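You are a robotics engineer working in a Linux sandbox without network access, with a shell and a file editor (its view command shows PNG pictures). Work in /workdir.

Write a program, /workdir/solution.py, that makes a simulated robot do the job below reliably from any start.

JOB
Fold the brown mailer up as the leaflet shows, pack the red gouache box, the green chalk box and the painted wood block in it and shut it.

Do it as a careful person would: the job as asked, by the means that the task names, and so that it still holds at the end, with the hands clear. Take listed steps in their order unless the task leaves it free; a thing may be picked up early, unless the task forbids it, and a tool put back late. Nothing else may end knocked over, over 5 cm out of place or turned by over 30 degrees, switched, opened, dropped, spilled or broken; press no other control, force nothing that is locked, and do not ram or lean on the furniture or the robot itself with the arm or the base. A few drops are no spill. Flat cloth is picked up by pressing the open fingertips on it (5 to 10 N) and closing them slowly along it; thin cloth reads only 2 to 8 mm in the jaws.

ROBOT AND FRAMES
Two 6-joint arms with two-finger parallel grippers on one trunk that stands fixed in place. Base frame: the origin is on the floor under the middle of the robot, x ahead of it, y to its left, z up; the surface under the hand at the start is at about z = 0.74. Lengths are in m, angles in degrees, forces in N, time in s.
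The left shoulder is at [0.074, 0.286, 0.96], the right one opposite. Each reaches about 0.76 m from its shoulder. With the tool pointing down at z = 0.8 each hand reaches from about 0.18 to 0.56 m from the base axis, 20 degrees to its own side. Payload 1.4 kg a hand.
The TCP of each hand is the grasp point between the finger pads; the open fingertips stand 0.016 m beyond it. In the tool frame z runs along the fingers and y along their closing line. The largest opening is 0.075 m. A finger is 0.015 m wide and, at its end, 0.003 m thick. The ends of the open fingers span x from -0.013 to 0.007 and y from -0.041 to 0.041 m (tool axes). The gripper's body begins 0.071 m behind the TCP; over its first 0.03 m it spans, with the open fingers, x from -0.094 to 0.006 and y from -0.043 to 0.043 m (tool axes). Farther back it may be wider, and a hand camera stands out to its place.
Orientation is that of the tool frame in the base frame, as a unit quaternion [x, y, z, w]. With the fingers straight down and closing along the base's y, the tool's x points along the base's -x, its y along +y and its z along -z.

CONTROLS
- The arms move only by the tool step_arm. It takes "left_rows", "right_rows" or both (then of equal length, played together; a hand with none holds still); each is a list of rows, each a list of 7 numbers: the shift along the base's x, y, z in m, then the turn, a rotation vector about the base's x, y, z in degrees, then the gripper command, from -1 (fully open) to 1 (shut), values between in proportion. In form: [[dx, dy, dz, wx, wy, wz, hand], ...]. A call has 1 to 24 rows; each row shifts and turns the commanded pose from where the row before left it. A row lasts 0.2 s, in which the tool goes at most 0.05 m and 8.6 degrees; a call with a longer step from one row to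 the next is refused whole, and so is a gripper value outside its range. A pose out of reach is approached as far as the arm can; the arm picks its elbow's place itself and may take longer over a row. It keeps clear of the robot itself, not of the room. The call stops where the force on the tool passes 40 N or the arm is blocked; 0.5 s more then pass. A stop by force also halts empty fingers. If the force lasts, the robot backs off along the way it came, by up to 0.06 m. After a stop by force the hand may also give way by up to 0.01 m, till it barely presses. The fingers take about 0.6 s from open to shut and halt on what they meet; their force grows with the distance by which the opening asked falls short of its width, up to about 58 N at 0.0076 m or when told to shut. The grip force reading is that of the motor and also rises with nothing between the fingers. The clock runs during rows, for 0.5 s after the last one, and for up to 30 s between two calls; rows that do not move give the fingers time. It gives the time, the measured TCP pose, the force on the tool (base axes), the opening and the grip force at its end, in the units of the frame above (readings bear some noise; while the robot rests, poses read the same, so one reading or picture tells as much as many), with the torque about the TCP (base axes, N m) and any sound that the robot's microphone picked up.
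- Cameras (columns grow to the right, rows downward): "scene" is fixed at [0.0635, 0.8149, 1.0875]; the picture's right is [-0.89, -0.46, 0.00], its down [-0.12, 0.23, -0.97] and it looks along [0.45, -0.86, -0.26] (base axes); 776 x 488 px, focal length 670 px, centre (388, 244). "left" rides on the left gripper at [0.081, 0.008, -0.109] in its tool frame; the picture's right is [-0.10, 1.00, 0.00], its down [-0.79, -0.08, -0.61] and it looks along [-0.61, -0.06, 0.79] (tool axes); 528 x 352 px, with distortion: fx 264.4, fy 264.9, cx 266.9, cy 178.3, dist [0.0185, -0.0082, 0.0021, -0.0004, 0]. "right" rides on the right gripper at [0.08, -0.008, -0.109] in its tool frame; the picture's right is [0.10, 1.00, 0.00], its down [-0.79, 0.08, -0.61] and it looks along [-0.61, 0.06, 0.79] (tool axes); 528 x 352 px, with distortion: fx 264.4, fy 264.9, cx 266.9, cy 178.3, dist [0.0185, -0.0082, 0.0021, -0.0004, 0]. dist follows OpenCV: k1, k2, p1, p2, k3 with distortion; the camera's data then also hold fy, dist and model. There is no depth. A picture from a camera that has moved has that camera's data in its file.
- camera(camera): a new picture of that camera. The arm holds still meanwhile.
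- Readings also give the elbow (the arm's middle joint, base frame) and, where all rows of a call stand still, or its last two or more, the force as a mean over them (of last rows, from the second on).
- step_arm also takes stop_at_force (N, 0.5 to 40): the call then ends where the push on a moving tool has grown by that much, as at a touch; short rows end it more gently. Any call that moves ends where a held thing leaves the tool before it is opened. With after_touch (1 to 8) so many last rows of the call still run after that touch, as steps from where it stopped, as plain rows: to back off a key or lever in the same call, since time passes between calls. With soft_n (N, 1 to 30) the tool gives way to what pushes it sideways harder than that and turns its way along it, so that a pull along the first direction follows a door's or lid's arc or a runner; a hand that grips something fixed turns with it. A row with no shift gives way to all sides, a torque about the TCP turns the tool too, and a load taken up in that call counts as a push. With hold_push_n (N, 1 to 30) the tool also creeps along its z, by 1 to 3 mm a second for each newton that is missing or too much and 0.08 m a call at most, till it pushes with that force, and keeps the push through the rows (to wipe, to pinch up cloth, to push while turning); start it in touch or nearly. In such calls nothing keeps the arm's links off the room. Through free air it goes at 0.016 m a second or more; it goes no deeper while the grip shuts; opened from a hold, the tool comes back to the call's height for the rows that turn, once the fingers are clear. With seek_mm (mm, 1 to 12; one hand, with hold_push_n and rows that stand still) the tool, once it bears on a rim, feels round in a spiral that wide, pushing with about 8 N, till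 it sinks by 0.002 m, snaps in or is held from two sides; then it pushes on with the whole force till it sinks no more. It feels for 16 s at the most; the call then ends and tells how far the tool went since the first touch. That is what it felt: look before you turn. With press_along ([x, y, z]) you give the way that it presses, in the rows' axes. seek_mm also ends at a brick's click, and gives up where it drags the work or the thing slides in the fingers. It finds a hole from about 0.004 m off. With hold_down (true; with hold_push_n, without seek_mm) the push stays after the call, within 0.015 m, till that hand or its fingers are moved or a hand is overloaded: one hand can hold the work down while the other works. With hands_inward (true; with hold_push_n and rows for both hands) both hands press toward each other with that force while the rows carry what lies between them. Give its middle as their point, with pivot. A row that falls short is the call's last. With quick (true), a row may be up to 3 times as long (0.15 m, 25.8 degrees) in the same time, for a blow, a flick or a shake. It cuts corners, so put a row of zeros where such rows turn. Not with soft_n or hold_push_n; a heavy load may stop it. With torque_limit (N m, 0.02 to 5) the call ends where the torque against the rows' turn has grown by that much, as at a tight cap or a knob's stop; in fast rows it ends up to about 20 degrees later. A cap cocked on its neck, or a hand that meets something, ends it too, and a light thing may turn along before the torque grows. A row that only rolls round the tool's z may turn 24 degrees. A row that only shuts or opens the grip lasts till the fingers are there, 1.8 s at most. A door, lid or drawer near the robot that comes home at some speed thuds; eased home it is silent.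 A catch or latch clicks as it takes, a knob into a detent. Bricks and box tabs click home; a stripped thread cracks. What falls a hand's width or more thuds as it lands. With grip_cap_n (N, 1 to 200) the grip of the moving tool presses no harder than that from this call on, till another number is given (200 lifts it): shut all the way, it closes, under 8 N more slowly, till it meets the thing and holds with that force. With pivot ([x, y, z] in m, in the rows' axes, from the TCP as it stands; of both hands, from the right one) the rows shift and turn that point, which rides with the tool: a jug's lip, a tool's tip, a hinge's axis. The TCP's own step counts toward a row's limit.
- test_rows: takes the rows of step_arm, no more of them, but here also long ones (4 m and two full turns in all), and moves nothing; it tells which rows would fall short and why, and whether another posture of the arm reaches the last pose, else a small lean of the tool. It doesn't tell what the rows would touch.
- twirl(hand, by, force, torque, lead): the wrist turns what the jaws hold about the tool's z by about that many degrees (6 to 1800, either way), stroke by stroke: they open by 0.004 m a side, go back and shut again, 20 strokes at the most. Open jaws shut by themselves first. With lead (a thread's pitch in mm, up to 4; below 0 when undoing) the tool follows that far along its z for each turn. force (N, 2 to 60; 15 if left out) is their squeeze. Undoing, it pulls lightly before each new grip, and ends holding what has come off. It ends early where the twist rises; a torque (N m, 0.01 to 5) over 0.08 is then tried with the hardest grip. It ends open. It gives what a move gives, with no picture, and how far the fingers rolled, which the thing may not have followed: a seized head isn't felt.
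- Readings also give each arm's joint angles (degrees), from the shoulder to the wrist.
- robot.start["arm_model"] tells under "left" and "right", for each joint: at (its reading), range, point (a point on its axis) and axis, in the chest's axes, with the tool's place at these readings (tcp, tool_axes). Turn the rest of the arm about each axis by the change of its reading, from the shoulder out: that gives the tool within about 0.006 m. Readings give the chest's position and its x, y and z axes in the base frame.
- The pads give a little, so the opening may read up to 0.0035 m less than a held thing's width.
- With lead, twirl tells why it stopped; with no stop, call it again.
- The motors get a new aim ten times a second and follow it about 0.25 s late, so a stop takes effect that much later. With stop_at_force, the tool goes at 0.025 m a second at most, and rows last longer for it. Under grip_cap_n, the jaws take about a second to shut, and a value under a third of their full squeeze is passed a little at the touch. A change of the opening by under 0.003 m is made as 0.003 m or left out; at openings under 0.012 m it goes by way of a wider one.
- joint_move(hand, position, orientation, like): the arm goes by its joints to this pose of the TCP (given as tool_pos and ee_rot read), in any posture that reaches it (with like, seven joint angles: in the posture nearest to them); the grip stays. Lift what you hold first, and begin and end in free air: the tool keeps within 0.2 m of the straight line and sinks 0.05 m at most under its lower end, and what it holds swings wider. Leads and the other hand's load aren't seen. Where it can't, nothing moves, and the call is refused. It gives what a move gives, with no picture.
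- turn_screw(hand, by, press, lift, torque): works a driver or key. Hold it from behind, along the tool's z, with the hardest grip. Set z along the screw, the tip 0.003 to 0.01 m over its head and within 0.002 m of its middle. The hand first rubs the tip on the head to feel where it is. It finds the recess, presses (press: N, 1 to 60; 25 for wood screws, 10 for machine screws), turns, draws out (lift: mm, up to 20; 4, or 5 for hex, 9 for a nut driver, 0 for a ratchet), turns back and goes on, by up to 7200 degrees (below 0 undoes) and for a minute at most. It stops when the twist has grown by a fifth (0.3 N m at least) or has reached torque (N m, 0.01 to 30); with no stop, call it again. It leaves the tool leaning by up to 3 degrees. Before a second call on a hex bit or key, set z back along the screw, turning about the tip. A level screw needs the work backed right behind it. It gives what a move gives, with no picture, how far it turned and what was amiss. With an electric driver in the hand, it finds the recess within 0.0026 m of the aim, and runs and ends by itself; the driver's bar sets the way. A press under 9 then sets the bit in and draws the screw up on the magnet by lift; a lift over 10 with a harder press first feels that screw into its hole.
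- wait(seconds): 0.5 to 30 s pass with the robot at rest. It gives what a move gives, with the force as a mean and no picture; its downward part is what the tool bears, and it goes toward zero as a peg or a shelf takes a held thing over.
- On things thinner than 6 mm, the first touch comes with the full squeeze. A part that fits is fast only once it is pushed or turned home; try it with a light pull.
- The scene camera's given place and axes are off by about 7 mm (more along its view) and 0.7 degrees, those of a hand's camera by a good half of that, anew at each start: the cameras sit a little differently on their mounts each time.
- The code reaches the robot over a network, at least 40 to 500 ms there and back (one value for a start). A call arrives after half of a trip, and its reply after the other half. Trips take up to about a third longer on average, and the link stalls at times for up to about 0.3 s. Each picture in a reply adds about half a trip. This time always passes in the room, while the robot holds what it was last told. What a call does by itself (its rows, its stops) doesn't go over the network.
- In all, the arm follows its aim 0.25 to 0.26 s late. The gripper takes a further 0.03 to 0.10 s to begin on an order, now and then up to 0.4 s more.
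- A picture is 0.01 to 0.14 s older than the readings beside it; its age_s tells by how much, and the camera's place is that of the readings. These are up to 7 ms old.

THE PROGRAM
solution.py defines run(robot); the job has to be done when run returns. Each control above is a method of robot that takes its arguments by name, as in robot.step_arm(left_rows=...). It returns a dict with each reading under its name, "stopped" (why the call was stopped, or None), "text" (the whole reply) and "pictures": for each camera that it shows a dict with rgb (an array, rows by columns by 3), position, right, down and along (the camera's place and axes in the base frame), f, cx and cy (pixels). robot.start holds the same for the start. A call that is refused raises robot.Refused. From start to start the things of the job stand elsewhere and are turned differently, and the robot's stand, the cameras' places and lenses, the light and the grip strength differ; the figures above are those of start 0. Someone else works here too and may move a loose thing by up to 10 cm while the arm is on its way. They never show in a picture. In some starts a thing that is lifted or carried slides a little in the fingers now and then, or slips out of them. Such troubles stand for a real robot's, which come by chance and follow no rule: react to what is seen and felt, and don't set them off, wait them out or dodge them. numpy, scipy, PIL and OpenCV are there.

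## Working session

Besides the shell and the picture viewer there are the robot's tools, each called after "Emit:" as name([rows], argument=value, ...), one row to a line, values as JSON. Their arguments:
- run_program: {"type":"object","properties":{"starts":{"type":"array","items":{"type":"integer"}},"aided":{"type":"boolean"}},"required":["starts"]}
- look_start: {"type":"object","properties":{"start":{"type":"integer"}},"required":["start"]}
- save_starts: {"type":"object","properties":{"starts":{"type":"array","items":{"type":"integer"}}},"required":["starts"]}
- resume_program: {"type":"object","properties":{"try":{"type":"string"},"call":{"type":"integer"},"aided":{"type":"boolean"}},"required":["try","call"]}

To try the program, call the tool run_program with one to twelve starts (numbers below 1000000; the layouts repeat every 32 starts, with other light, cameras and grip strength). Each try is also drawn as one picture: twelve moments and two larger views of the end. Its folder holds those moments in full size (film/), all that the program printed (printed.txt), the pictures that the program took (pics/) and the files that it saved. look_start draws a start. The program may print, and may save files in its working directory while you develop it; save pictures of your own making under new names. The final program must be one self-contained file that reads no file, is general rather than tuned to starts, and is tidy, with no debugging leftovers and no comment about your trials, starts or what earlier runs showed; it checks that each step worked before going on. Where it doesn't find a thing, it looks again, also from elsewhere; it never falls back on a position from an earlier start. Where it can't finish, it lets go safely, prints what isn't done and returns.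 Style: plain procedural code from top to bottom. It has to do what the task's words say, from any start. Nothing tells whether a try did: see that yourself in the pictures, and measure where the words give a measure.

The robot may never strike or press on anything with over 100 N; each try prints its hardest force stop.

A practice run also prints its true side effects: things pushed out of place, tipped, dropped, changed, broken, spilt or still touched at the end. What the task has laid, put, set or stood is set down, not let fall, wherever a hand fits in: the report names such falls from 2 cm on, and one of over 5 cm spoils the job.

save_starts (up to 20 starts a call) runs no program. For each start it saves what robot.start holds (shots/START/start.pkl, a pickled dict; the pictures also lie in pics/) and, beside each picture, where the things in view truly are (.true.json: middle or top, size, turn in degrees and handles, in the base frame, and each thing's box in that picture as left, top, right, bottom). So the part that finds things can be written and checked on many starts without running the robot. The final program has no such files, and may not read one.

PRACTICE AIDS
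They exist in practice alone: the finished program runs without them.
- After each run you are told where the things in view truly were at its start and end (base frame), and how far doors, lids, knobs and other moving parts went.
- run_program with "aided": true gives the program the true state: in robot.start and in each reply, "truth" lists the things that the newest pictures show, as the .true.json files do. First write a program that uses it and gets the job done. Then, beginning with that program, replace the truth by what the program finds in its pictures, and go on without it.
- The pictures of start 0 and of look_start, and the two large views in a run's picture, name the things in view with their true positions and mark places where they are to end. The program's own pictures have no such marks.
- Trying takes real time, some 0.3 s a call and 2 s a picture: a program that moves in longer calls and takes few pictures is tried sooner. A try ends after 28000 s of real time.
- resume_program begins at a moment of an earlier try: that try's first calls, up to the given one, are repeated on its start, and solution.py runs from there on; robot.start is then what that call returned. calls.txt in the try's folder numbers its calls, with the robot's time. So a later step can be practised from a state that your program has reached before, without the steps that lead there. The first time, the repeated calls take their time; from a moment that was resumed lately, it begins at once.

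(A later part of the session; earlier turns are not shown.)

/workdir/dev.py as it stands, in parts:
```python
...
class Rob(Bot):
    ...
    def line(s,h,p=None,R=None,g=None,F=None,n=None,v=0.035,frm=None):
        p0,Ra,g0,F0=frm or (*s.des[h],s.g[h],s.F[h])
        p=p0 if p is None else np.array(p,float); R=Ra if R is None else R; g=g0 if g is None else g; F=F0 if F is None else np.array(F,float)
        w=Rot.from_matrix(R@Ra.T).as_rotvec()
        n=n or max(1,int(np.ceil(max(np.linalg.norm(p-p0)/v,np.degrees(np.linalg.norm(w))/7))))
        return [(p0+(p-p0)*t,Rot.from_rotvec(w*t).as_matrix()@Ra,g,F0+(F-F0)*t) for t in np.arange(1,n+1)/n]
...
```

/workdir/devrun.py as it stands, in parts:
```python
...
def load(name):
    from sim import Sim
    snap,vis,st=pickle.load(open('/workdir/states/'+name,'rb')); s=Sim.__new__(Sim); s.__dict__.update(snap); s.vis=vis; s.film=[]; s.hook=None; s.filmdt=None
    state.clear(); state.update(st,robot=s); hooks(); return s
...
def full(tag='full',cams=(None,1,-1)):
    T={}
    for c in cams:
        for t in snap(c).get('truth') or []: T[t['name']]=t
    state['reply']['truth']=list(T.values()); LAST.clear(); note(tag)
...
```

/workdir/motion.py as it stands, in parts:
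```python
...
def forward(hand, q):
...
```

```bash
cd /workdir && cat vision.py
```

```text
import cv2
from scipy.ndimage import map_coordinates
from scipy.optimize import least_squares
from motion import *

CARD = 3.0
BACKLASH = np.array([0.15, 0.07, 0, 0.1, 0.1, 0.15])
FINGER = np.array([(6.5, 6.5, -9), (6.5, 3.0, 16), (6.5, 0.5, 16), (-5, 0.5, 16), (-19, 1.1, 4)])
# length, width, height, and the share of the top that shows the item's main colour
ITEMS = {'red gouache box': (78, 46, 17, 0.72), 'green chalk box': (72, 42, 16, 0.5), 'painted wood block': (66, 50, 16, 0.9)}
MAP_CORNER, MAP_CELL, MAP_SIZE = np.array([0.0, -700]), 3.0, (300, 500)


def mirrored(half):
    return half + [(-u, v) for u, v in half[::-1]]


def mailer_panels():
    """name: parent, a point of the crease, its axis, outline. In the flat blank u runs along the front wall and v towards the lid."""
    panels = {'base': (None, (0, 0), (1, 0), mirrored([(90.7, -56.5), (90.7, 56.5)])),
              'front': ('base', (0, -56.5), (-1, 0), mirrored([(88.5, -125.2), (88.5, -56.5)])),
              'back': ('base', (0, 56.5), (1, 0), mirrored([(88.5, 56.5), (88.5, 125.7)])),
              'lid': ('back', (0, 125.7), (1, 0), mirrored([(81, 125.7), (81, 235.3)])),
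              'tuck': ('lid', (0, 235.3), (1, 0), mirrored([(77, 235.3), (77, 277), (74.5, 288), (66, 296), (55, 299)]))}
    ear = [(87.4, 60), (141, 61), (141, 107), (118, 121), (87.4, 123)]
    for side in (1, -1):
        for name, parent, crease, outline in [
                ('front ear', 'front', 87.4, [(u, -v) for u, v in ear]), ('back ear', 'back', 87.4, ear),
                ('outer', 'base', 90.7, [(90.7, -57.7), (159.8, -57.7), (159.8, 57.7), (90.7, 57.7)]),
                ('top', ('outer', side), 159.8, [(159.8, -57.7), (166.7, -53.5), (166.7, 53.5), (159.8, 57.7)]),
                ('inner', ('top', side), 166.7, [(166.7, -53.5), (235, -50.6), (235, -40), (237.5, -38), (237.5, -20), (235, -18),
                                                 (235, 18), (237.5, 20), (237.5, 38), (235, 40), (235, 50.6), (166.7, 53.5)]),
                ('wing', 'lid', 79.7, [(79.7, 128), (99.5, 132.7), (109, 138.3), (118.3, 146.2), (130.4, 159.3), (142, 175.5), (142, 208), (79.7, 230)])]:
            panels[name, side] = (parent, (side * crease, 0), (0, -side), [(side * u, v) for u, v in outline])
    return panels


def along_edges(corners, spacing, shortest=0):
    points, directions = [], []
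    for a, b in zip(corners, corners[1:]):
        length = np.linalg.norm(b - a)
        if length > shortest:
            count = max(1, int(length / spacing))
            points += [a + (b - a) * (i + 0.5) / count for i in range(count)]
            directions += [(b - a) / length] * count
    return np.array(points), np.array(directions)


def panel_edges():
    """For points along all panel edges: the panel's number, the point, the edge's direction and the way out of the panel."""
    parts = []
    for i, corners in enumerate(CORNERS):
        points, directions = along_edges(np.vstack([corners, corners[:1]]), 5, shortest=10)
        outward = np.cross(directions, [0, 0, 1])
        outward *= np.sign(((points - corners.mean(0)) * outward).sum())
        parts.append((np.full(len(points), i), points, directions, outward))
    return [np.concatenate(part) for part in zip(*parts)]


PANELS = mailer_panels()
CORNERS = [np.c_[outline, np.zeros(len(outline))] for *_, outline in PANELS.values()]
EDGES = panel_edges()


def panel_frames(pose, folds):
    """Rotations and shifts that take each panel from the flat blank to its place in the room."""
    frames = {None: (rot_z(pose[2]), np.array([pose[0], pose[1], TABLE + CARD / 2]))}
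    for name, (parent, point, axis, _) in PANELS.items():
        rot, shift = frames[parent]
        folded = rot @ turn_matrix(np.multiply([*axis, 0], folds[name])) if folds.get(name) else rot
        frames[name] = folded, shift + (rot - folded) @ [*point, 0]
    return [np.array(part[1:]) for part in zip(*frames.values())]


def placed(frames, panel, points):
    return np.einsum('nij,nj->ni', frames[0][panel], points) + frames[1][panel]


def given_camera(shot):
    return 1000 * np.array(shot['position']), turn_matrix(turn_vector(np.array([shot['right'], shot['down'], shot['along']]).T))


def start_arm(hand):
    pos, rot = read_pose(hand)
    eye, axes = given_camera(state['reply']['pictures'][HANDS[hand]])
    mount = rot.T @ (eye - pos), rot.T @ axes
    state[hand] = dict(offsets=np.zeros(6), shift=np.zeros(3), mount=mount, given_mount=mount)
    start_from_readings(hand)


def picture_from(hand, shot):
    arm = state[hand]
    eye, axes = given_camera(shot)
    rot = axes @ arm['given_mount'][1].T
    joints = inverse(hand, eye - rot @ arm['given_mount'][0], rot)[0] - BACKLASH * arm['heading']
    rgb = cv2.GaussianBlur(shot['rgb'].astype(np.float32), (0, 0), 0.7)
    warmth = (rgb[..., 0] - rgb[..., 1]) / (rgb.sum(2) + 20)
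    blueness = (rgb[..., 2] - rgb[..., 1]) / (rgb.sum(2) + 20)
    if 'table_colour' not in arm:
        lit = rgb.mean(2) > 70
        green = lit & (warmth + blueness < np.percentile((warmth + blueness)[lit], 8) + 0.04)
        arm['table_colour'] = np.median(warmth[green]), np.median(blueness[green])
    return dict(hand=hand, joints=joints, gap=read_gap(hand), rgb=rgb,
                warmth=(warmth - arm['table_colour'][0]) / 0.105, blueness=(blueness - arm['table_colour'][1]) / 0.105,
                lens=(shot['f'], shot.get('fy', shot['f']), shot['cx'], shot['cy'], *shot.get('dist', [0] * 5)))


def take_picture(hand):
    return picture_from(hand, state['robot'].camera(camera=HANDS[hand])['pictures'][HANDS[hand]])


def mounted(mount, change):
    return mount[0] + change[3:6], turn_matrix(change[:3]) @ mount[1]


def camera_of(picture, arm=None):
    arm = arm or state[picture['hand']]
    pos, rot = forward(picture['hand'], picture['joints'] + arm['offsets'])
    return pos + arm['shift'] + rot @ arm['mount'][0], rot @ arm['mount'][1], picture['lens']


def project(camera, points):
    pos, axes, (fx, fy, cx, cy, k1, k2, p1, p2, _) = camera
    local = (points - pos) @ axes
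    depth = np.maximum(local[..., 2], 1)
    x, y = local[..., 0] / depth, local[..., 1] / depth
    r = np.minimum(x * x + y * y, 2.5)
    bend = 1 + k1 * r + k2 * r * r
    x, y = x * bend + 2 * p1 * x * y + p2 * (r + 2 * x * x), y * bend + p1 * (r + 2 * y * y) + 2 * p2 * x * y
    return np.stack([fx * x + cx, fy * y + cy], -1)


def sample(image, pixels):
    return map_coordinates(image, [pixels[..., 1], pixels[..., 0]], order=1, cval=np.nan)


def across(camera, points, directions, outward):
    """Pixels of points on edges, and there the picture's unit normals to the edges."""
    pixels = project(camera, points)
    normals = (project(camera, points + directions) - pixels)[:, ::-1] * [1, -1]
    normals /= np.linalg.norm(normals, axis=1, keepdims=True) + 1e-9
    return pixels, normals * np.sign(((project(camera, points + outward) - pixels) * normals).sum(1, keepdims=True))


def profiles(image, pixels, normals, reach):
    return sample(image, pixels[:, None] + np.arange(-reach - 3, reach + 3.1, 0.5)[:, None] * normals[:, None])


def steepest(values, allowed, reach):
    """Place and height of the steepest allowed rise in each profile."""
    rise = np.nan_to_num(values[:, 8:-4] - values[:, 4:-8])
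    best = (rise * allowed).argmax(1).clip(1, rise.shape[1] - 2)
    rows = np.arange(len(best))
    a, b, c = rise[rows, best - 1], rise[rows, best], rise[rows, best + 1]
    return (best + np.clip((c - a) / (2 * (2 * b - a - c) + 1e-9), -1, 1)) / 2 - reach, b * allowed[rows, best]


def misses(camera, points, pixels, normals):
    return ((project(camera, points) - pixels) * normals).sum(1)


def find_finger_edges(picture, mount, reach):
    parts = []
    for side in (1, -1):
        points, directions = along_edges((FINGER + [0, picture['gap'] / 2, 0]) * [1, side, 1], 2.5)
        parts.append((points, directions, (points - [0, side * (picture['gap'] / 2 + 3), -15]) / 20))
    points, directions, outward = [np.vstack(part) for part in zip(*parts)]
    pixels, normals = across((*mount, picture['lens']), points, directions, outward)
    values = profiles(picture['rgb'].mean(2), pixels, normals, reach)
    shift, height = steepest(values, (values[:, :-12] < 85) & (values[:, 12:] > 1.6 * values[:, :-12]), reach)
    return points[height > 15], (pixels + shift[:, None] * normals)[height > 15], normals[height > 15]


def silhouette(camera, frames, shape):
    mask = np.zeros(shape, np.uint8)
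    for corners, rot, shift in zip(CORNERS, *frames):
        slab = np.vstack([corners + [0, 0, CARD / 2], corners - [0, 0, CARD / 2]]) @ rot.T + shift
        cv2.fillConvexPoly(mask, cv2.convexHull(np.int32(8 * project(camera, slab).clip(-3000, 3000))), 1, shift=3)
    return mask


def find_outline(picture, camera, frames, reach):
    """Where the mailer's outline really stands out against the table: panel, point on it, pixel, normal."""
    panel, points, directions, outward = EDGES
    turned = (frames[0], 0 * frames[1])
    directions, outward = placed(turned, panel, directions), placed(turned, panel, outward)
    middle = placed(frames, panel, points)
    pixels, normals = across(camera, middle, directions, outward)
    face = np.sign(((project(camera, middle + frames[0][panel, :, 2]) - pixels) * normals).sum(1))
    points = points + np.outer(face, [0, 0, CARD / 2])
    pixels = project(camera, placed(frames, panel, points))
    covered = silhouette(camera, frames, picture['warmth'].shape).astype(np.float32)
    clear = sample(covered, pixels + 2.5 * normals) + sample(covered, pixels + 5 * normals) < 0.1
    values = -profiles(picture['warmth'], pixels[clear], normals[clear], reach)
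    shift, height = steepest(values, (values[:, :-12] < -0.65) & (values[:, 12:] > -0.35), reach)
    found = np.flatnonzero(clear)[height > 0.3]
    return panel[found], points[found], pixels[found] + shift[height > 0.3, None] * normals[found], normals[found]


def map_points(up=0):
    cells = np.moveaxis(np.indices(MAP_SIZE), 0, -1) * MAP_CELL + MAP_CORNER
    return np.dstack([cells, np.full(MAP_SIZE, TABLE + up)])


def map_mask(polygons):
    mask = np.zeros(MAP_SIZE, np.uint8)
    for corners in polygons:
        cv2.fillPoly(mask, [np.int32(8 * (corners[:, :2] - MAP_CORNER)[:, ::-1] / MAP_CELL)], 1, shift=3)
    return mask


def footprint(pose, folds={}):
    return map_mask([corners @ rot.T + shift for corners, rot, shift in zip(CORNERS, *panel_frames(pose, folds))])


def search_blank(picture):
    """Best match of the flat blank in one picture: score (1 is perfect) and pose."""
    pixels = project(camera_of(picture), map_points())
    warmth, light = sample(picture['warmth'], pixels), sample(picture['rgb'].mean(2), pixels)
    seen = np.float32(1.0 * ((abs(warmth - 1) < 0.45) & (light > 55)) - ((warmth < 0.3) & (light > 55)))
    half, middle, best = 110, np.array(MAP_SIZE) // 2, (-1, None)
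    seen = np.pad(seen, half)
    for yaw in range(-180, 180, 4):
        inside = footprint([*(MAP_CORNER + middle * MAP_CELL), yaw])[middle[0] - half:middle[0] + half + 1, middle[1] - half:middle[1] + half + 1]
        inner, rim = inside - cv2.erode(inside, np.ones((17, 17))), cv2.dilate(inside, np.ones((17, 17))) - inside
        template = np.float32(inner / inner.sum() + inside / inside.sum() - 2.0 * rim / rim.sum()) / 4
        _, score, _, (j, i) = cv2.minMaxLoc(cv2.matchTemplate(seen, template, cv2.TM_CCORR))
        if score > best[0]:
            best = score, np.array([*(MAP_CORNER + MAP_CELL * np.array([i, j])), yaw])
    return best


def calibrate(views, pose):
    """Fits both arms' joint offsets and places, their cameras' mounts and the blank's pose. views: a picture and a first guess of the pose in it."""
    def arms_of(x):
        return {hand: dict(offsets=own[:6], shift=own[12:], mount=mounted(state[hand]['given_mount'], own[6:12]))
                for hand, own in zip(HANDS, np.split(x[3:], 2))}

    def residuals(x):
        frames, arms, parts = panel_frames(x[:3], {}), arms_of(x), [x[3:] / np.tile(np.repeat([3, 3.5, 0.3, 3.5, 8], 3), 2)]
        for picture, (panel, points, *found), fingers in zip(pictures, outlines, finger_edges):
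            arm = arms[picture['hand']]
            parts.append(0.3 * misses(camera_of(picture, arm), placed(frames, panel, points), *found))
            parts.append(0.5 * misses((*arm['mount'], picture['lens']), *fingers))
        for picture in pictures[-2:]:
            arm = arms[picture['hand']]
            parts.append((forward(picture['hand'], picture['joints'] + arm['offsets'])[0] + arm['shift'] - forward(picture['hand'], picture['joints'])[0]) / 8)
        return np.concatenate(parts)

    x = np.r_[pose, np.zeros(30)]
    for reach, count in [(14, 2), (9, 2), (16, None), (9, None), (5, None), (3, None)]:
        pictures, arms = [picture for picture, _ in views[:count]], arms_of(x)
        outlines = [find_outline(picture, camera_of(picture, arms[picture['hand']]), panel_frames(guess if reach == 14 else x[:3], {}), reach)
                    for picture, guess in views[:count]]
        finger_edges = [find_finger_edges(picture, arms[picture['hand']]['mount'], reach) for picture in pictures]
        x = least_squares(residuals, x, loss='soft_l1', f_scale=max(reach / 8, 0.6), ftol=1e-4, x_scale='jac').x
    for hand, arm in arms_of(x).items():
        state[hand].update(arm)
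    frames = panel_frames(x[:3], {})
    return x, [misses(camera_of(picture), placed(frames, panel, points), *found) for picture, (panel, points, *found) in zip(pictures, outlines)]


def fit_mailer(pictures, pose, folds, loose={}, reaches=(16, 9, 5, 3), doubt=(15, 15, 5)):
    """Refines the pose and the loose creases (name: doubt in degrees). Also gives the number of outline points that agree."""
    first = np.r_[pose, [folds.get(name, 0) for name in loose]]
    cameras = [camera_of(picture) for picture in pictures]
    frames_of = lambda x: panel_frames(x[:3], {**folds, **dict(zip(loose, x[3:]))})

    def residuals(x):
        frames = frames_of(x)
        errors = [0.3 * misses(camera, placed(frames, panel, points), *found) for camera, (panel, points, *found) in zip(cameras, outlines)]
        return np.concatenate([(x - first) / np.r_[doubt, list(loose.values())], *errors])

    x = first
    for reach in reaches:
        outlines = [find_outline(picture, camera, frames_of(x), reach) for picture, camera in zip(pictures, cameras)]
        fit = least_squares(residuals, x, loss='soft_l1', f_scale=max(reach / 16, 0.4), ftol=1e-4)
        x = fit.x
    return x[:3], {**folds, **dict(zip(loose, x[3:]))}, int((abs(fit.fun[len(x):]) < 0.75).sum())


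def card_coloured(picture):
    return (abs(picture['warmth'] - 1.15) < 0.55) & (picture['blueness'] < -0.22) & (picture['rgb'].mean(2) > 30)


def bare_table(picture):
    return (abs(picture['warmth']) < 0.4) & (abs(picture['blueness']) < 0.3) & (picture['rgb'].mean(2) > 45)


def search_mailer(pictures, pose, folds, loose):
    """Coarse match of the mailer's silhouette, by its pose and the loose creases, starting from what is expected."""
    views = [(camera_of(picture), np.float32(card_coloured(picture)) - bare_table(picture)) for picture in pictures]
    expected = x = np.r_[[folds.get(name, 0) for name in loose], pose]

    def match(x):
        frames = panel_frames(x[-3:], {**folds, **dict(zip(loose, x))})
        return sum(seen[silhouette(camera, frames, seen.shape) > 0].sum() for camera, seen in views) - 3 * abs(x - expected).sum()

    for step in (24, 12, 12, 6, 3):
        for i, way in enumerate(np.diag([1] * len(loose) + [1, 1, 0.3])):
            trials = x + np.outer(step * np.arange(-4, 5), way)
            x = max((trial for trial in trials if i >= len(loose) or -15 < trial[i] < 125), key=match, default=x)
    return x[-3:], {**folds, **dict(zip(loose, x))}


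def table_seen(pictures):
    """Map of the places at which some picture shows the bare table."""
    seen = np.zeros(MAP_SIZE, bool)
    for picture in pictures:
        seen |= sample(np.float32(bare_table(picture)), project(camera_of(picture), map_points())) > 0.9
    return seen


def looks_like(item, picture):
    warmth, blueness, light = picture['warmth'], picture['blueness'], picture['rgb'].mean(2)
    if item == 'red gouache box':
        return (warmth > 2) & (blueness > -0.5) & (light > 25)
    if item == 'green chalk box':
        return (warmth < -0.6) & (blueness < 0.6) & (blueness > -0.8) & (light > 20)
    return (blueness > 0.3) & (blueness < 1.4) & (warmth < 0.9) & (light > 0.8 * np.median(light[bare_table(picture)]))


def search_item(item, picture, near, radius, floor=0):
    """Best match of an item's top around a place, if it lies this high above the table: score (1 is usual) and pose."""
    length, width, height, coloured = ITEMS[item]
    grid = lambda half: np.moveaxis(np.indices((2 * half + 1,) * 2) - half, 0, -1) * MAP_CELL
    cells = grid(int(radius / MAP_CELL) + 25) + near[:2]
    pixels = project(camera_of(picture), np.insert(cells, 2, TABLE + floor + height, axis=2))
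    alike = np.nan_to_num(sample(np.float32(looks_like(item, picture)), pixels))
    foreign = alike + np.nan_to_num(sample(np.float32(~bare_table(picture)), pixels), nan=1) * (0 if floor else 0.5)
    best = -1, None
    for yaw in range(0, 180, 6):
        outside = (abs(grid(25) @ rot_z(yaw)[:2, :2]) - [length / 2, width / 2]).max(2)
        inside, rim = np.float32((outside < 0) * (1 + (outside > -9))), np.float32((outside > 3) & (outside < 27))
        scores = cv2.matchTemplate(alike, inside / inside.sum(), cv2.TM_CCORR) - cv2.matchTemplate(foreign, rim / rim.sum(), cv2.TM_CCORR)
        _, score, _, (j, i) = cv2.minMaxLoc(scores / coloured)
        if score > best[0]:
            best = score, np.r_[cells[i + 25, j + 25], yaw]
    return best


def fit_item(item, picture, pose, floor=0):
    """Refines an item's pose on its outline. Also gives the share of the outline that agrees."""
    length, width, height, _ = ITEMS[item]
    corners = np.array([(1, 1, 0), (-1, 1, 0), (-1, -1, 0), (1, -1, 0), (1, 1, 0)]) * [length / 2, width / 2, 0]
    points, directions = along_edges(corners, 4)
    outward = np.cross(directions, [0, 0, 1])
    camera, colour = camera_of(picture), np.log(picture['rgb'] + 30)
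    lying = lambda pose, points: points @ rot_z(pose[2]).T + [*pose[:2], TABLE + floor]
    points[:, 2] = height * (((camera[0] - lying(pose, points)) * (outward @ rot_z(pose[2]).T)).sum(1) < 0)
    for reach in (9, 5, 3):
        pixels, normals = across(camera, lying(pose, points), directions @ rot_z(pose[2]).T, outward @ rot_z(pose[2]).T)
        values = np.stack([profiles(colour[..., i], pixels, normals, reach) for i in range(3)], -1)
        values = values - values[:, -1:]
        values = -np.minimum(np.linalg.norm(values - 0.7 * values.mean(2, keepdims=True), axis=2), 0.4)
        shift, rise = steepest(values, values[:, 12:] > -0.08, reach)
        found = rise > 0.04
        target = (pixels + shift[:, None] * normals)[found], normals[found]
        fit = least_squares(lambda x: np.r_[(x - pose) / 15, misses(camera, lying(x, points[found]), *target)], pose, loss='cauchy', f_scale=reach / 4)
        pose = fit.x
    return pose, (abs(fit.fun[3:]) < 2).sum() / len(points)
```

```bash
cd /workdir && cat devrun.py; cat fr.py; cat exp4.py; cat solution.py
```

```text
"""dev wrapper for the real simulator (and the stand-in)"""
import os,time,pickle,traceback,numpy as np
np.set_printoptions(precision=1,suppress=True,linewidth=200)
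import steps
from steps import *
SH={'front wall':'F','back wall':'B','lid':'Lid','tuck flap':'T','left ':'l','right ':'r','front ear':'fe','back ear':'be','outer wall':'O','wall top':'t','inner wall':'I','lid wing':'W'}
def short(n):
    n=n[13:]
    for a,b in SH.items():
        if n==a or (a not in('lid',) and a in n): n=n.replace(a,b)
    return n
def truth(): return state['reply'].get('truth') or []
def true_of(name):
    for t in truth():
        if t['name']==name: return np.array([t['centre'][0]*1000,t['centre'][1]*1000,t['yaw']])
def box_truth(): return true_of('brown mailer')
def true_folds():
    o={}
    for t in truth():
        n=t['name'][13:]
        if 'now' in t and t['name'].startswith('brown mailer '):
            s=1 if n.startswith('right') else -1 if n.startswith('left') else 0; n=n.split(' ',1)[1] if s else n
            n={'front wall':'front','back wall':'back','tuck flap':'tuck','outer wall':'outer','wall top':'top','inner wall':'inner','lid wing':'wing'}.get(n,n); o[(n,s) if s else n]=t['now']
    return o
LAST={}; SHOW=[0]; EXACT=[]
def note(tag,hand=None):
    o='%3d %3.0f %-6s'%(state['robot'].ncalls,state['reply']['time'],tag); Rb=rot_z(wrap(state['box'][2],90)) if 'box' in state else np.eye(3); I=lambda v:'('+','.join('%d'%round(x) for x in v)+')'
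    for h in ([hand] if hand in(1,-1) else list(HANDS) if hand==2 else []):
        p,R=read_tip(h); a=state[h]['aim']; m=np.array([1,h,1])
        o+=' %s e%s w%.0f F%s g%.0f'%(HANDS[h][0],I((p-a['at'])@Rb*m),np.linalg.norm(turn_vector(R@a['rot'].T)),I(reading(h,'contact_force')@Rb*m),read_gap(h))
    for t in truth():
        if 'now' in t and abs(t['now']-LAST.get(t['name'],0))>1.5: o+=' %s=%d'%(short(t['name']),round(t['now'])); LAST[t['name']]=t['now']
    if EXACT and tag=='crest': T=true_folds(); o+=' |'+' '.join('%.1f'%T[n,-hand] if (n,-hand) in T else '-' for n in('outer','top','inner'))+'|'
    b=box_truth()
    if b is not None and 'box' in state:
        d=b-state['box']; d[2]=wrap(d[2])
        if np.abs(d-LAST.get('box',0)).max()>1: o+=' box'+I(d); LAST['box']=d
    for t in truth():
        if t['name']=='brown mailer' and t.get('tilt'): o+=' tilt%d'%t['tilt']
    if state.get('margin',99)<6: o+=' margin%d'%state['margin']
    state['margin']=99; r=state['robot']
    o+=' '.join(getattr(r,'heard',[])); r.heard=[]
    if type(r).__name__=='Sim':
        if getattr(r,'clear',999)<45: o+=' CLEAR%d'%r.clear
        r.clear=999; t=r.touch; r.touch={}; g={}
        for (a,b),f in t.items():
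            if f>.3 and (hand not in(1,-1) or a.startswith(HANDS[hand]) or 'finger' not in a or b not in('base',)):
                k=a[0]+a.split()[-1].replace('finger','f').split('.')[0]+'|'+(short(' '*13+b) if 'finger' not in b else b); g[k]=max(g.get(k,0),f)
        o+='  {'+' '.join('%s %.0f'%x for x in g.items() if x[1]>SHOW[0])+'}'
        o+=' <'+' '.join('%s|%s %.0f'%(short(' '*13+a),short(' '*13+b),f) for (a,b),f in getattr(r,'cards',{}).items() if f>max(1,SHOW[0]))+'>'; r.cards={(0,0):0}
    print(o,flush=True)
import motion
steps.note=motion.note=note
class Proxy:
    def __init__(s,r,n): s.r=r; s.ncalls=n; s.heard=[]; s.Refused=r.Refused; s.start=r.start
    def call(s,name,**kw):
        assert time.time()-T0[0]<LIMIT[0],'out of real time'
        o=getattr(s.r,name)(**kw); s.ncalls+=1
        if name=='camera': SEEN.append(o.get('truth') or [])
        s.heard+=[' ['+l[:70]+']' for l in o['text'].split('\n') if any(w in l.lower() for w in('sound','hear','microphone','click','thud','snap'))]; return o
    def step_arm(s,**k): return s.call('step_arm',**k)
    def camera(s,**k): return s.call('camera',**k)
    def wait(s,**k): return s.call('wait',**k)
    def joint_move(s,**k): return s.call('joint_move',**k)
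def begin(robot,resume=None):
    state.clear(); LAST.clear(); hooks()
    if resume:
        n,st=pickle.load(open('/workdir/runs/%s/%s.pkl'%resume,'rb')); state.update(st,robot=Proxy(robot,n))
        for h in HANDS: state[h]['aim'].setdefault('contact',np.zeros(3)); state[h]['command']=(*state[h]['command'][:2],state[h]['aim']['gap'])
        if 'truth' in robot.start: state['reply']['truth']=robot.start['truth']
    else:
        state.update(robot=robot if type(robot).__name__=='Sim' else Proxy(robot,0),reply=robot.start)
        for h in HANDS:
            if robot.start['pictures']: start_arm(h)
            else: state[h]=dict(offsets=np.zeros(6),shift=np.zeros(3)); start_from_readings(h)
def keep(): return {k:(dict(v,pictures={}) if k=='reply' else v) for k,v in state.items() if k not in('robot','dev') and not callable(v)}
def mark(name):
    pickle.dump((state['robot'].ncalls,keep()),open(name+'.pkl','wb')); print('MARK',name,'call',state['robot'].ncalls,'real %.0f'%(time.time()-T0[0]))
T0=[0]; LIMIT=[7000]
def guarded(robot,f,resume=None):
    T0[0]=time.time(); begin(robot,resume)
    try: f()
    except Exception: print(traceback.format_exc()[-900:]); mark('failed')
    finally: print('\n'*3000)
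def snap(hand=None):
    return state['robot'].camera(camera=HANDS.get(hand,'scene'))
# stand-in
def local(s,exact=True):
    begin(s)
    if exact:
        for h in HANDS: state[h]['offsets']=s.off[HANDS[h]].copy(); start_from_readings(h)
        state['box']=box_truth()
def save(name):
    s=state['robot']; pickle.dump((s.snapshot(),s.vis,keep()),open('/workdir/states/'+name,'wb'))
def load(name):
    from sim import Sim
    snap,vis,st=pickle.load(open('/workdir/states/'+name,'rb')); s=Sim.__new__(Sim); s.__dict__.update(snap); s.vis=vis; s.film=[]; s.hook=None; s.filmdt=None
    state.clear(); state.update(st,robot=s); hooks(); return s
FAR=[(.33,-.45,0),(.5,-.45,0),(.45,.52,0)]
def look(loose,name=None,**kw):
    pics=look_at_box(loose,**kw); T=true_folds(); note('look')
    print('      agree',state['agree'],' '.join('%s %.0f/%s'%(k if isinstance(k,str) else k[0]+'%+d'%k[1],state['folds'][k],'%.0f'%T[k] if k in T else '?') for k in loose))
    if name: pickle.dump((pics,T,box_truth(),{k:v for k,v in state.items() if k not in('robot','dev')}),open(name+'.pics','wb'))
def known():
    state['folds'].update(true_folds())
def preset(folds,box=(.4,0,-90),**kw):
    """stand-in with creases already set: name -> (largest angle, angle now)"""
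    from sim import Sim
    import mujoco
    s=Sim(15,mailer=box,items=kw.pop('items',FAR),render=kw.pop('render',False),**kw)
    for h in HANDS: pass
    local(s); move_both({h:[key(h,-40,230,150,20,20)] for h in HANDS})
    for n,(mx,now) in folds.items():
        for c in [c for c in s.cr if c==n or c.split(' ',1)[-1]==n]:
            i=s.cr.index(c); s.amax[i]=np.radians(mx); s.d.qpos[s.ca[i]]=np.radians(now); s.rest[i]=max(np.radians(now*.84),.57*np.radians(mx)-.15); s.anchor[i]=np.radians(now)+.02
    mujoco.mj_forward(s.m,s.d); pause(.5); state['box']=box_truth(); state['folds']=true_folds(); note('preset'); return s
WALLS={'front wall':(160,89),'back wall':(162,90),'tuck flap':(70,10)}
EARS=dict(WALLS,**{'front ear':(160,85),'back ear':(145,82)})
def full(tag='full',cams=(None,1,-1)):
    T={}
    for c in cams:
        for t in snap(c).get('truth') or []: T[t['name']]=t
    state['reply']['truth']=list(T.values()); LAST.clear(); note(tag)
TRAY=dict(WALLS,**{'front wall':(142,90),'back wall':(142,90),'front ear':(160,90),'back ear':(145,90),'outer wall':(92,90),'wall top':(90,90),'inner wall':(125,90)})
STACK=[(.405,0,0,.0032),(.405,0,0,.0204),(.405,0,0,.0366)]

SEEN=[]; OVERRIDE=[True]
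def merge(n):
    T={t['name']:t for t in truth()}
    for L in SEEN[-n:]: T.update({t['name']:t for t in L})
    if T: state['reply']['truth']=list(T.values())
def nm(k): return k if isinstance(k,str) else k[0]+'%+d'%k[1]
def dump(tag,*data):
    if type(state['robot']).__name__!='Sim': pickle.dump((*data,{k:v for k,v in keep().items() if k not in('table','work area','reply')}),open('%s%03d.pics'%(tag,state['robot'].ncalls),'wb'))
def half(p): return dict(p,rgb=cv2.imencode('.jpg',np.uint8(p['rgb'].round()),[1,98,cv2.IMWRITE_JPEG_SAMPLING_FACTOR,cv2.IMWRITE_JPEG_SAMPLING_FACTOR_444])[1],warmth=0,blueness=0)
def whole_pic(p):
    rgb=np.float32(cv2.imdecode(p['rgb'],1)); c=state[p['hand']]['table_colour']; S=rgb.sum(2)+20
    return dict(p,rgb=rgb,warmth=((rgb[...,0]-rgb[...,1])/S-c[0])/.105,blueness=((rgb[...,2]-rgb[...,1])/S-c[1])/.105)
def looked(pics,loose,pose,folds,agree,n):
    merge(len(pics)); T=true_folds(); B=box_truth(); dump('look',list(map(half,pics)),loose,T,B); bad=''
    txt=' '.join('%s %.0f/%s'%(nm(k),folds[k],'%.0f'%T[k] if k in T else '?') for k in loose)
    if B is not None:
        d=pose-B; d[2]=wrap(d[2]); txt+=' err%s'%d
        if np.hypot(*d[:2])>18 or abs(d[2])>5: bad=' WRONG POSE'; pose=B.copy() if OVERRIDE else pose
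    for k in loose:
        if k in T and abs(T[k]-folds[k])>15: bad+=' WRONG '+nm(k); folds[k]=T[k] if OVERRIDE else folds[k]
    state['box']=pose; note('look'); print('         agree %d/%d'%(agree,n),txt,bad,flush=True); return pose,folds
def item_err(item,pose):
    t=true_of(item)
    if t is None: return '?'
    d=pose-t; d[2]=wrap(d[2],180); return str(d)
def hovered(item,score,pic): merge(1); dump('item',half(pic),item,true_of(item)); print('         %s score %.2f at %s err %s grip %s'%(item[:5],score,state['items'][item],item_err(item,state['items'][item]),np.array(grip_for(state['items'][item]))))
def packed(item,score,pose,pic):
    merge(1); dump('in',half(pic),item,true_of(item)); t=true_of(item); B=box_truth()
    print('         %s score %.2f err %s'%(item[:5],score,item_err(item,pose)),'' if t is None or B is None else 'from box %s'%np.r_[(t-B)[:2],wrap(t[2]-B[2]-90,180)],[(round(x['centre'][2]*1000-740),x.get('tilt',0)) for x in truth() if x['name']==item])
def surveyed():
    merge(4); print('         edge',state['edge'],'far',state['far'],'lid hand',state['lid_hand'],'box',state['box'],*['%s %.2f %s'%(i[:3],s,item_err(i,p)) for i,(s,p) in state['found'].items()])
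    m=np.dstack([state['table']*120,state['table']*120+state['work area']*100,state['work area']*100]).astype('u1')
    for p in state['items'].values(): m[distance_to(p)<25]=255
    cv2.imwrite('map.png',m[::-1,::-1])
def hooks(): state.update(looked=looked,hovered=hovered,packed=packed,surveyed=surveyed)
def whole(first=None,last=None,tries=4):
    if not first: survey(); mark('survey'); clear_work_area(); mark('cleared')
    J=jobs(); names=[j[0] for j in J]
    for name,what,*job in J[names.index(first) if first else 0:names.index(last)+1 if last else None]:
        print('==',name); EXACT[:]=[1]*name.startswith('side'); persist(what,*job,tries=tries); mark(name)
    if not last: withdraw(); full('end')
import pickle,glob,numpy as np
np.set_printoptions(precision=2,suppress=True,linewidth=200)
for f in sorted(glob.glob('runs/055*/fr.pkl')):
    L=pickle.load(open(f,'rb'))
    for h in(1,-1):
        D=[l for l in L if l[0]==h]; q,hd,c,r,r2=[np.array([l[i] for l in D]) for i in range(2,7)]; J=np.array([l[1] for l in D])
        out=[]
        for j in range(6):
            ok=abs(hd[:,j])>.99; A=np.c_[-hd[ok,j],np.ones(ok.sum())]; y=(r-c)[ok,j]; x=np.linalg.lstsq(A,y,rcond=None)[0]; out.append((*x,(y-A@x).std()))
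        o=np.array(out).T; print(f[5:16],h,'lag',o[0],'bias',o[1],'res',o[2],'creep',np.sqrt(((r2-r)[J==2]**2).mean(0)))
from devrun import *
def go():
    state['box']=np.array([392.,0,-90]); rng=np.random.default_rng(1); L=[]
    for i in range(16):
        while 1:
            v=np.array([rng.uniform(-20,110),rng.uniform(120,240),rng.uniform(110,170),rng.uniform(0,70),rng.uniform(-10,45),rng.uniform(-90,30)])
            vs=[v]+[v+rng.normal(0,[12,12,10,5,5,6]) for _ in range(2)]
            if all(inverse(1,k['at']-16*k['rot'][:,2],k['rot'])[1]>8 and (k['at']+k['rot']@[89,0,-136])[0]>200 and (k['at']+k['rot']@[-44,0,-200])[0]>205 for k in [key(1,*x) for x in vs]): break
        for j,x in enumerate(vs):
            move_both({h:[key(h,*x,step=35 if j==0 else 6)] for h in HANDS})
            R={h:read_joints(h) for h in HANDS}
            if j==2: pause(1)
            for h in HANDS: L.append((h,j,state[h]['joints'],state[h]['heading'],inverse(h,*state[h]['command'][:2])[0],R[h],read_joints(h),reading(h,'contact_force')))
    pickle.dump(L,open('fr.pkl','wb'))
import sys; sys.path.insert(0,'/workdir')
from exp4 import *
def run(robot): guarded(robot,go)
```

```bash
cd /workdir && cat > fr2.py <<'E'
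import pickle,glob,numpy as np
from motion import *
np.set_printoptions(precision=2,suppress=True,linewidth=200)
D=[]
for f in sorted(glob.glob('runs/055*/fr.pkl')):
    D+=[(f,)+l for l in pickle.load(open(f,'rb'))]
print(len(D),len(set(d[0] for d in D)))
H=np.array([d[1] for d in D]); J=np.array([d[2] for d in D]); q,hd,c,r,r2=[np.array([d[i] for d in D]) for i in range(3,8)]
prev=np.zeros_like(q); 
for i in range(2,len(D)): prev[i]=q[i]-q[i-2]
def grav(h,q):
    # height derivative of a point near the gripper's mass, and of the elbow
    out=[]
    for j in range(6):
        e=np.eye(6)[j]*.01
        f=lambda q:(lambda p,R:(p+R@[-20,0,-110])[2])(*forward(h,q))
        out.append((f(q+e)-f(q))/np.radians(.01)/1000)
    return out
G=np.array([grav(h,x) for h,x in zip(H,q)])
for j in range(6):
    for sel,nm in((J==0,'fast'),(J>0,'slow')):
        ok=sel&(abs(hd[:,j])>.99)&(np.arange(len(D))%96>1); y=((c-r)*hd)[ok,j]
        A=np.c_[np.ones(ok.sum()),hd[ok,j],abs(G[ok,j]),G[ok,j]*hd[ok,j],np.minimum(abs(prev[ok,j]),20)]
        x=np.linalg.lstsq(A,y,rcond=None)[0]
        print(j+1,nm,'n',ok.sum(),'mean %.2f std %.2f'%(y.mean(),y.std()),'fit',x,'res %.2f'%(y-A@x).std(),'G range',G[ok,j].min().round(2),G[ok,j].max().round(2))
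import cv2
im=np.full((600,1200,3),255,'u1')
for j in range(6):
    ox,oy=j%3*400+200,j//3*300+150
    cv2.line(im,(ox-190,oy),(ox+190,oy),(0,0,0)); cv2.line(im,(ox,oy-140),(ox,oy+140),(0,0,0))
    for k in(-3,-2,-1,1,2,3): cv2.line(im,(ox-190,oy+k*40),(ox+190,oy+k*40),(220,220,220))
    for i in range(len(D)):
        cv2.circle(im,(int(ox+np.clip(prev[i,j],-19,19)*10),int(oy-(c-r)[i,j]*40)),2,(255,0,0) if J[i]==0 else (0,0,255),-1)
cv2.imwrite('v/fr.png',im)
E
python3 fr2.py
```

```text
288 3
1 fast n 90 mean 0.39 std 0.16 fit [ 0.45  0.04  0.    0.   -0.  ] res 0.15 G range 0.0 0.0
1 slow n 186 mean 0.45 std 0.16 fit [0.44 0.03 0.   0.   0.  ] res 0.15 G range 0.0 0.0
2 fast n 84 mean 1.39 std 0.29 fit [-0.42  0.63  5.82  2.58 -0.  ] res 0.19 G range -0.42 -0.28
2 slow n 174 mean 1.45 std 0.34 fit [-0.14 -0.07  4.8   0.3   0.  ] res 0.20 G range -0.45 -0.25
3 fast n 84 mean 1.17 std 0.37 fit [ 1.21 -1.04  0.69 -3.42 -0.01] res 0.31 G range -0.31 -0.21
3 slow n 192 mean 1.12 std 0.34 fit [ 0.77 -0.44  1.35 -1.01  0.01] res 0.28 G range -0.31 -0.17
4 fast n 90 mean 2.17 std 0.86 fit [  1.74   0.55 -15.42  23.55   0.03] res 0.72 G range -0.08 0.02
4 slow n 192 mean 1.91 std 0.64 fit [1.24 0.01 2.05 1.2  0.06] res 0.45 G range -0.08 0.05
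5 fast n 90 mean 1.58 std 0.38 fit [ 1.17  0.03 -3.5   5.02  0.03] res 0.32 G range -0.05 0.02
5 slow n 186 mean 1.40 std 0.29 fit [ 1.14  0.01  2.69 -1.18  0.03] res 0.25 G range -0.05 0.02
6 fast n 90 mean 1.58 std 0.70 fit [  0.78   0.41 -12.85 -37.35   0.06] res 0.58 G range -0.01 0.02
6 slow n 180 mean 1.24 std 0.41 fit [ 0.87  0.09  0.44 -0.13  0.05] res 0.33 G range -0.01 0.02
```

View /workdir/v/fr.png

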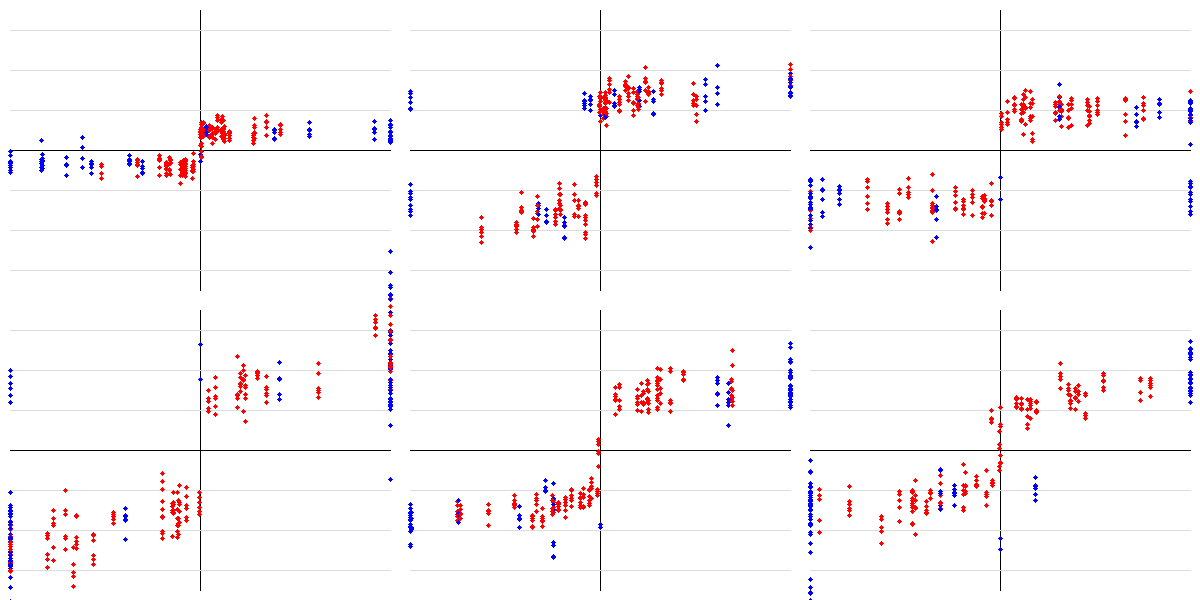

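```bash
cd /workdir && ls runs | tail -40 | tr '\n' ' '; for r in runs/052* runs/053* runs/054*; do echo "## $r"; grep -v '^$' $r/printed.txt | cut -c1-170 | tail -42; done
```

```text
029_start15 030_start15 031_start15 032_start15 033_start15 034_start15 035_start15 036_start15 037_start15 038_start15 039_start15 040_start15 041_start15 042_start15 043_start15 044_start15 045_start15 046_start15 047_start15 048_start15 049_start15 050_start0 050_start1 050_start10 050_start11 050_start2 050_start3 050_start4 050_start5 050_start6 050_start7 050_start8 050_start9 051_start3 052_start0 053_start0 054_start0 055_start0 055_start15 055_start7 ## runs/052_start0
    same gap 26.5 force 0.1 80.9
r_gap: 0.0
right_gripper_force: 0.1
right_joint angles: [-19.1, 39.4, 0.0, 70.8, 78.0, 74.2, -20.1]
right_elbow: [0.2371, -0.362, 1.164]
left joints allow a turn about the tool's z of: [180.0, -50.0]
chest position: [0.0, -0.0001, 0.96]
chest axes: [[1.0, 0.0, 0.0], [0.0, 1.0, 0.0], [0.0, 0.0, 1.0]]
    more rows gap 2.3 force 24.8 89.3
    pause gap 2.3 force 24.3 89.2
    10, 0 gap 2.3 force 24.5 89.1
    open gap 69.8 force 0.1 79.7
    cap 25 gap 25.4 force 0.1 79.7
    open gap 69.4 force 0.0 79.7
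    cap 12 gap 36.7 force 0.0 79.7
    open gap 70.2 force 0.0 79.7
    cap 200 gap 2.0 force 58.6 88.3
    open gap 69.8 force 0.1 79.7
    step, cap 25 gap 2.3 force 24.7 88.8
    open gap 69.4 force 0.1 79.7
    to 6, cap 25 gap 21.5 force 0.1 79.7
    then 0 gap 2.3 force 24.4 88.6
139 325 end    l e(1,5,0) w2 F(-2,3,1) g2 F=89 B=66 box(-7,8,1)
## runs/053_start0
== ears+1
134 308 hold   r e(-7,1,-1) w2 F(-1,0,21) g0
137 319 erect  l e(0,-3,4) w2 F(3,1,1) g0 B=75
139 325 sweep  l e(-5,3,-4) w2 F(5,3,-1) g0 lbe=38
140 327 sweep  l e(-8,2,-6) w2 F(2,0,-3) g0 lbe=15
141 329 sweep  l e(-6,2,-5) w1 F(1,-1,-1) g0
142 331 sweep  l e(-1,3,-1) w1 F(-1,1,2) g0 B=72
144 336 dwelt  l e(2,0,2) w1 F(-1,1,1) g0 B=70
145 338 free   l e(3,0,3) w1 F(3,0,-2) g0
147 345 sweep  l e(-15,9,-13) w4 F(-2,2,2) g0 lfe=24 F=85
148 347 turn   l e(-3,3,-4) w1 F(-3,1,1) g0 lfe=51
149 350 open   l e(-3,4,-3) w1 F(2,2,-1) g60 F=83
150 351 sweep  l e(-7,7,-6) w3 F(-3,1,2) g60 lfe=61
151 352 sweep  l e(-9,10,-9) w4 F(-2,3,2) g60 lfe=73
152 354 sweep  l e(-3,9,-7) w3 F(-1,2,2) g60 lfe=98 F=78
153 357 over   l e(0,10,-5) w2 F(1,4,2) g9 lfe=172 F=85 box(7,-3,-1)
154 360 free   l e(8,0,5) w2 F(-1,0,-1) g55 F=75 lfe=94
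157 373 erect  l e(-2,-3,1) w2 F(1,1,0) g0 B=75
164 383 look   box(4,-3,0)
         agree 802/1 front 76/? back 75/? front ear-1 90/94 back ear-1 11/13 err[-4.1  3.1  0.1] 
165 389 hold   r e(-3,0,-1) w1 F(-3,1,23) g0
167 394 sweep  l e(-8,2,-4) w2 F(3,3,-3) g0 lbe=38
168 396 sweep  l e(-9,2,-5) w2 F(2,0,-2) g0 lbe=16
169 398 sweep  l e(-7,2,-6) w1 F(2,0,-1) g0
170 400 sweep  l e(1,3,-2) w1 F(-2,1,2) g0 lbe=14 B=70
172 405 dwelt  l e(-1,0,-2) w1 F(-1,2,1) g0
173 407 free   l e(3,3,2) w1 F(2,0,-1) g0
176 418 erect  l e(-2,-2,2) w2 F(2,1,0) g0 B=75
Traceback (most recent call last):
  File "/workdir/devrun.py", line 82, in guarded
    try: f()
         ~^^
  File "solution.py", line 3, in <lambda>
    def run(robot): guarded(robot,lambda:whole('box',tries=1),('050_start0','front'))
                                         ~~~~~^^^^^^^^^^^^^^^
  File "/workdir/devrun.py", line 166, in whole
    print('==',name); EXACT[:]=[1]*name.startswith('side'); persist(what,*job,tries=tries); mark(name)
                                                            ~~~~~~~^^^^^^^^^^^^^^^^^^^^^^^
  File "/workdir/steps.py", line 72, in persist
    raise Trouble(what)
motion.Trouble: folding the left ears
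MARK failed call 177 real 545
## runs/054_start0
125 288 grip   l e(-1,5,1) w1 F(0,3,2) g2 F=89 B=71 box(-2,7,0)
127 295 turned l e(4,-2,0) w2 F(0,0,-2) g40 F=80 B=64 T=7 box(4,-2,-1)
133 302 look   box(4,-4,0)
         agree 869/1 front 81/80 back 63/? err[-4.1  3.7  0.2] 
137 319 erect  l e(-2,-3,3) w2 F(3,1,0) g0 B=75
139 323 a0     l e(-5,2,-5) w1 F(4,0,-3) g0 lbe=13
142 325 a20    l e(-1,3,-3) w1 F(5,1,-3) g0 lbe=24
145 327 a34    l e(-8,2,-2) w2 F(3,1,-3) g0 lbe=10
148 328 a41    l e(-7,2,-2) w2 F(3,1,-2) g0
151 330 a48    l e(-6,2,-4) w2 F(2,1,-2) g0
154 331 a55    l e(-8,3,-5) w2 F(3,1,-2) g0
157 333 a62    l e(-7,3,-5) w2 F(2,1,-2) g0
```

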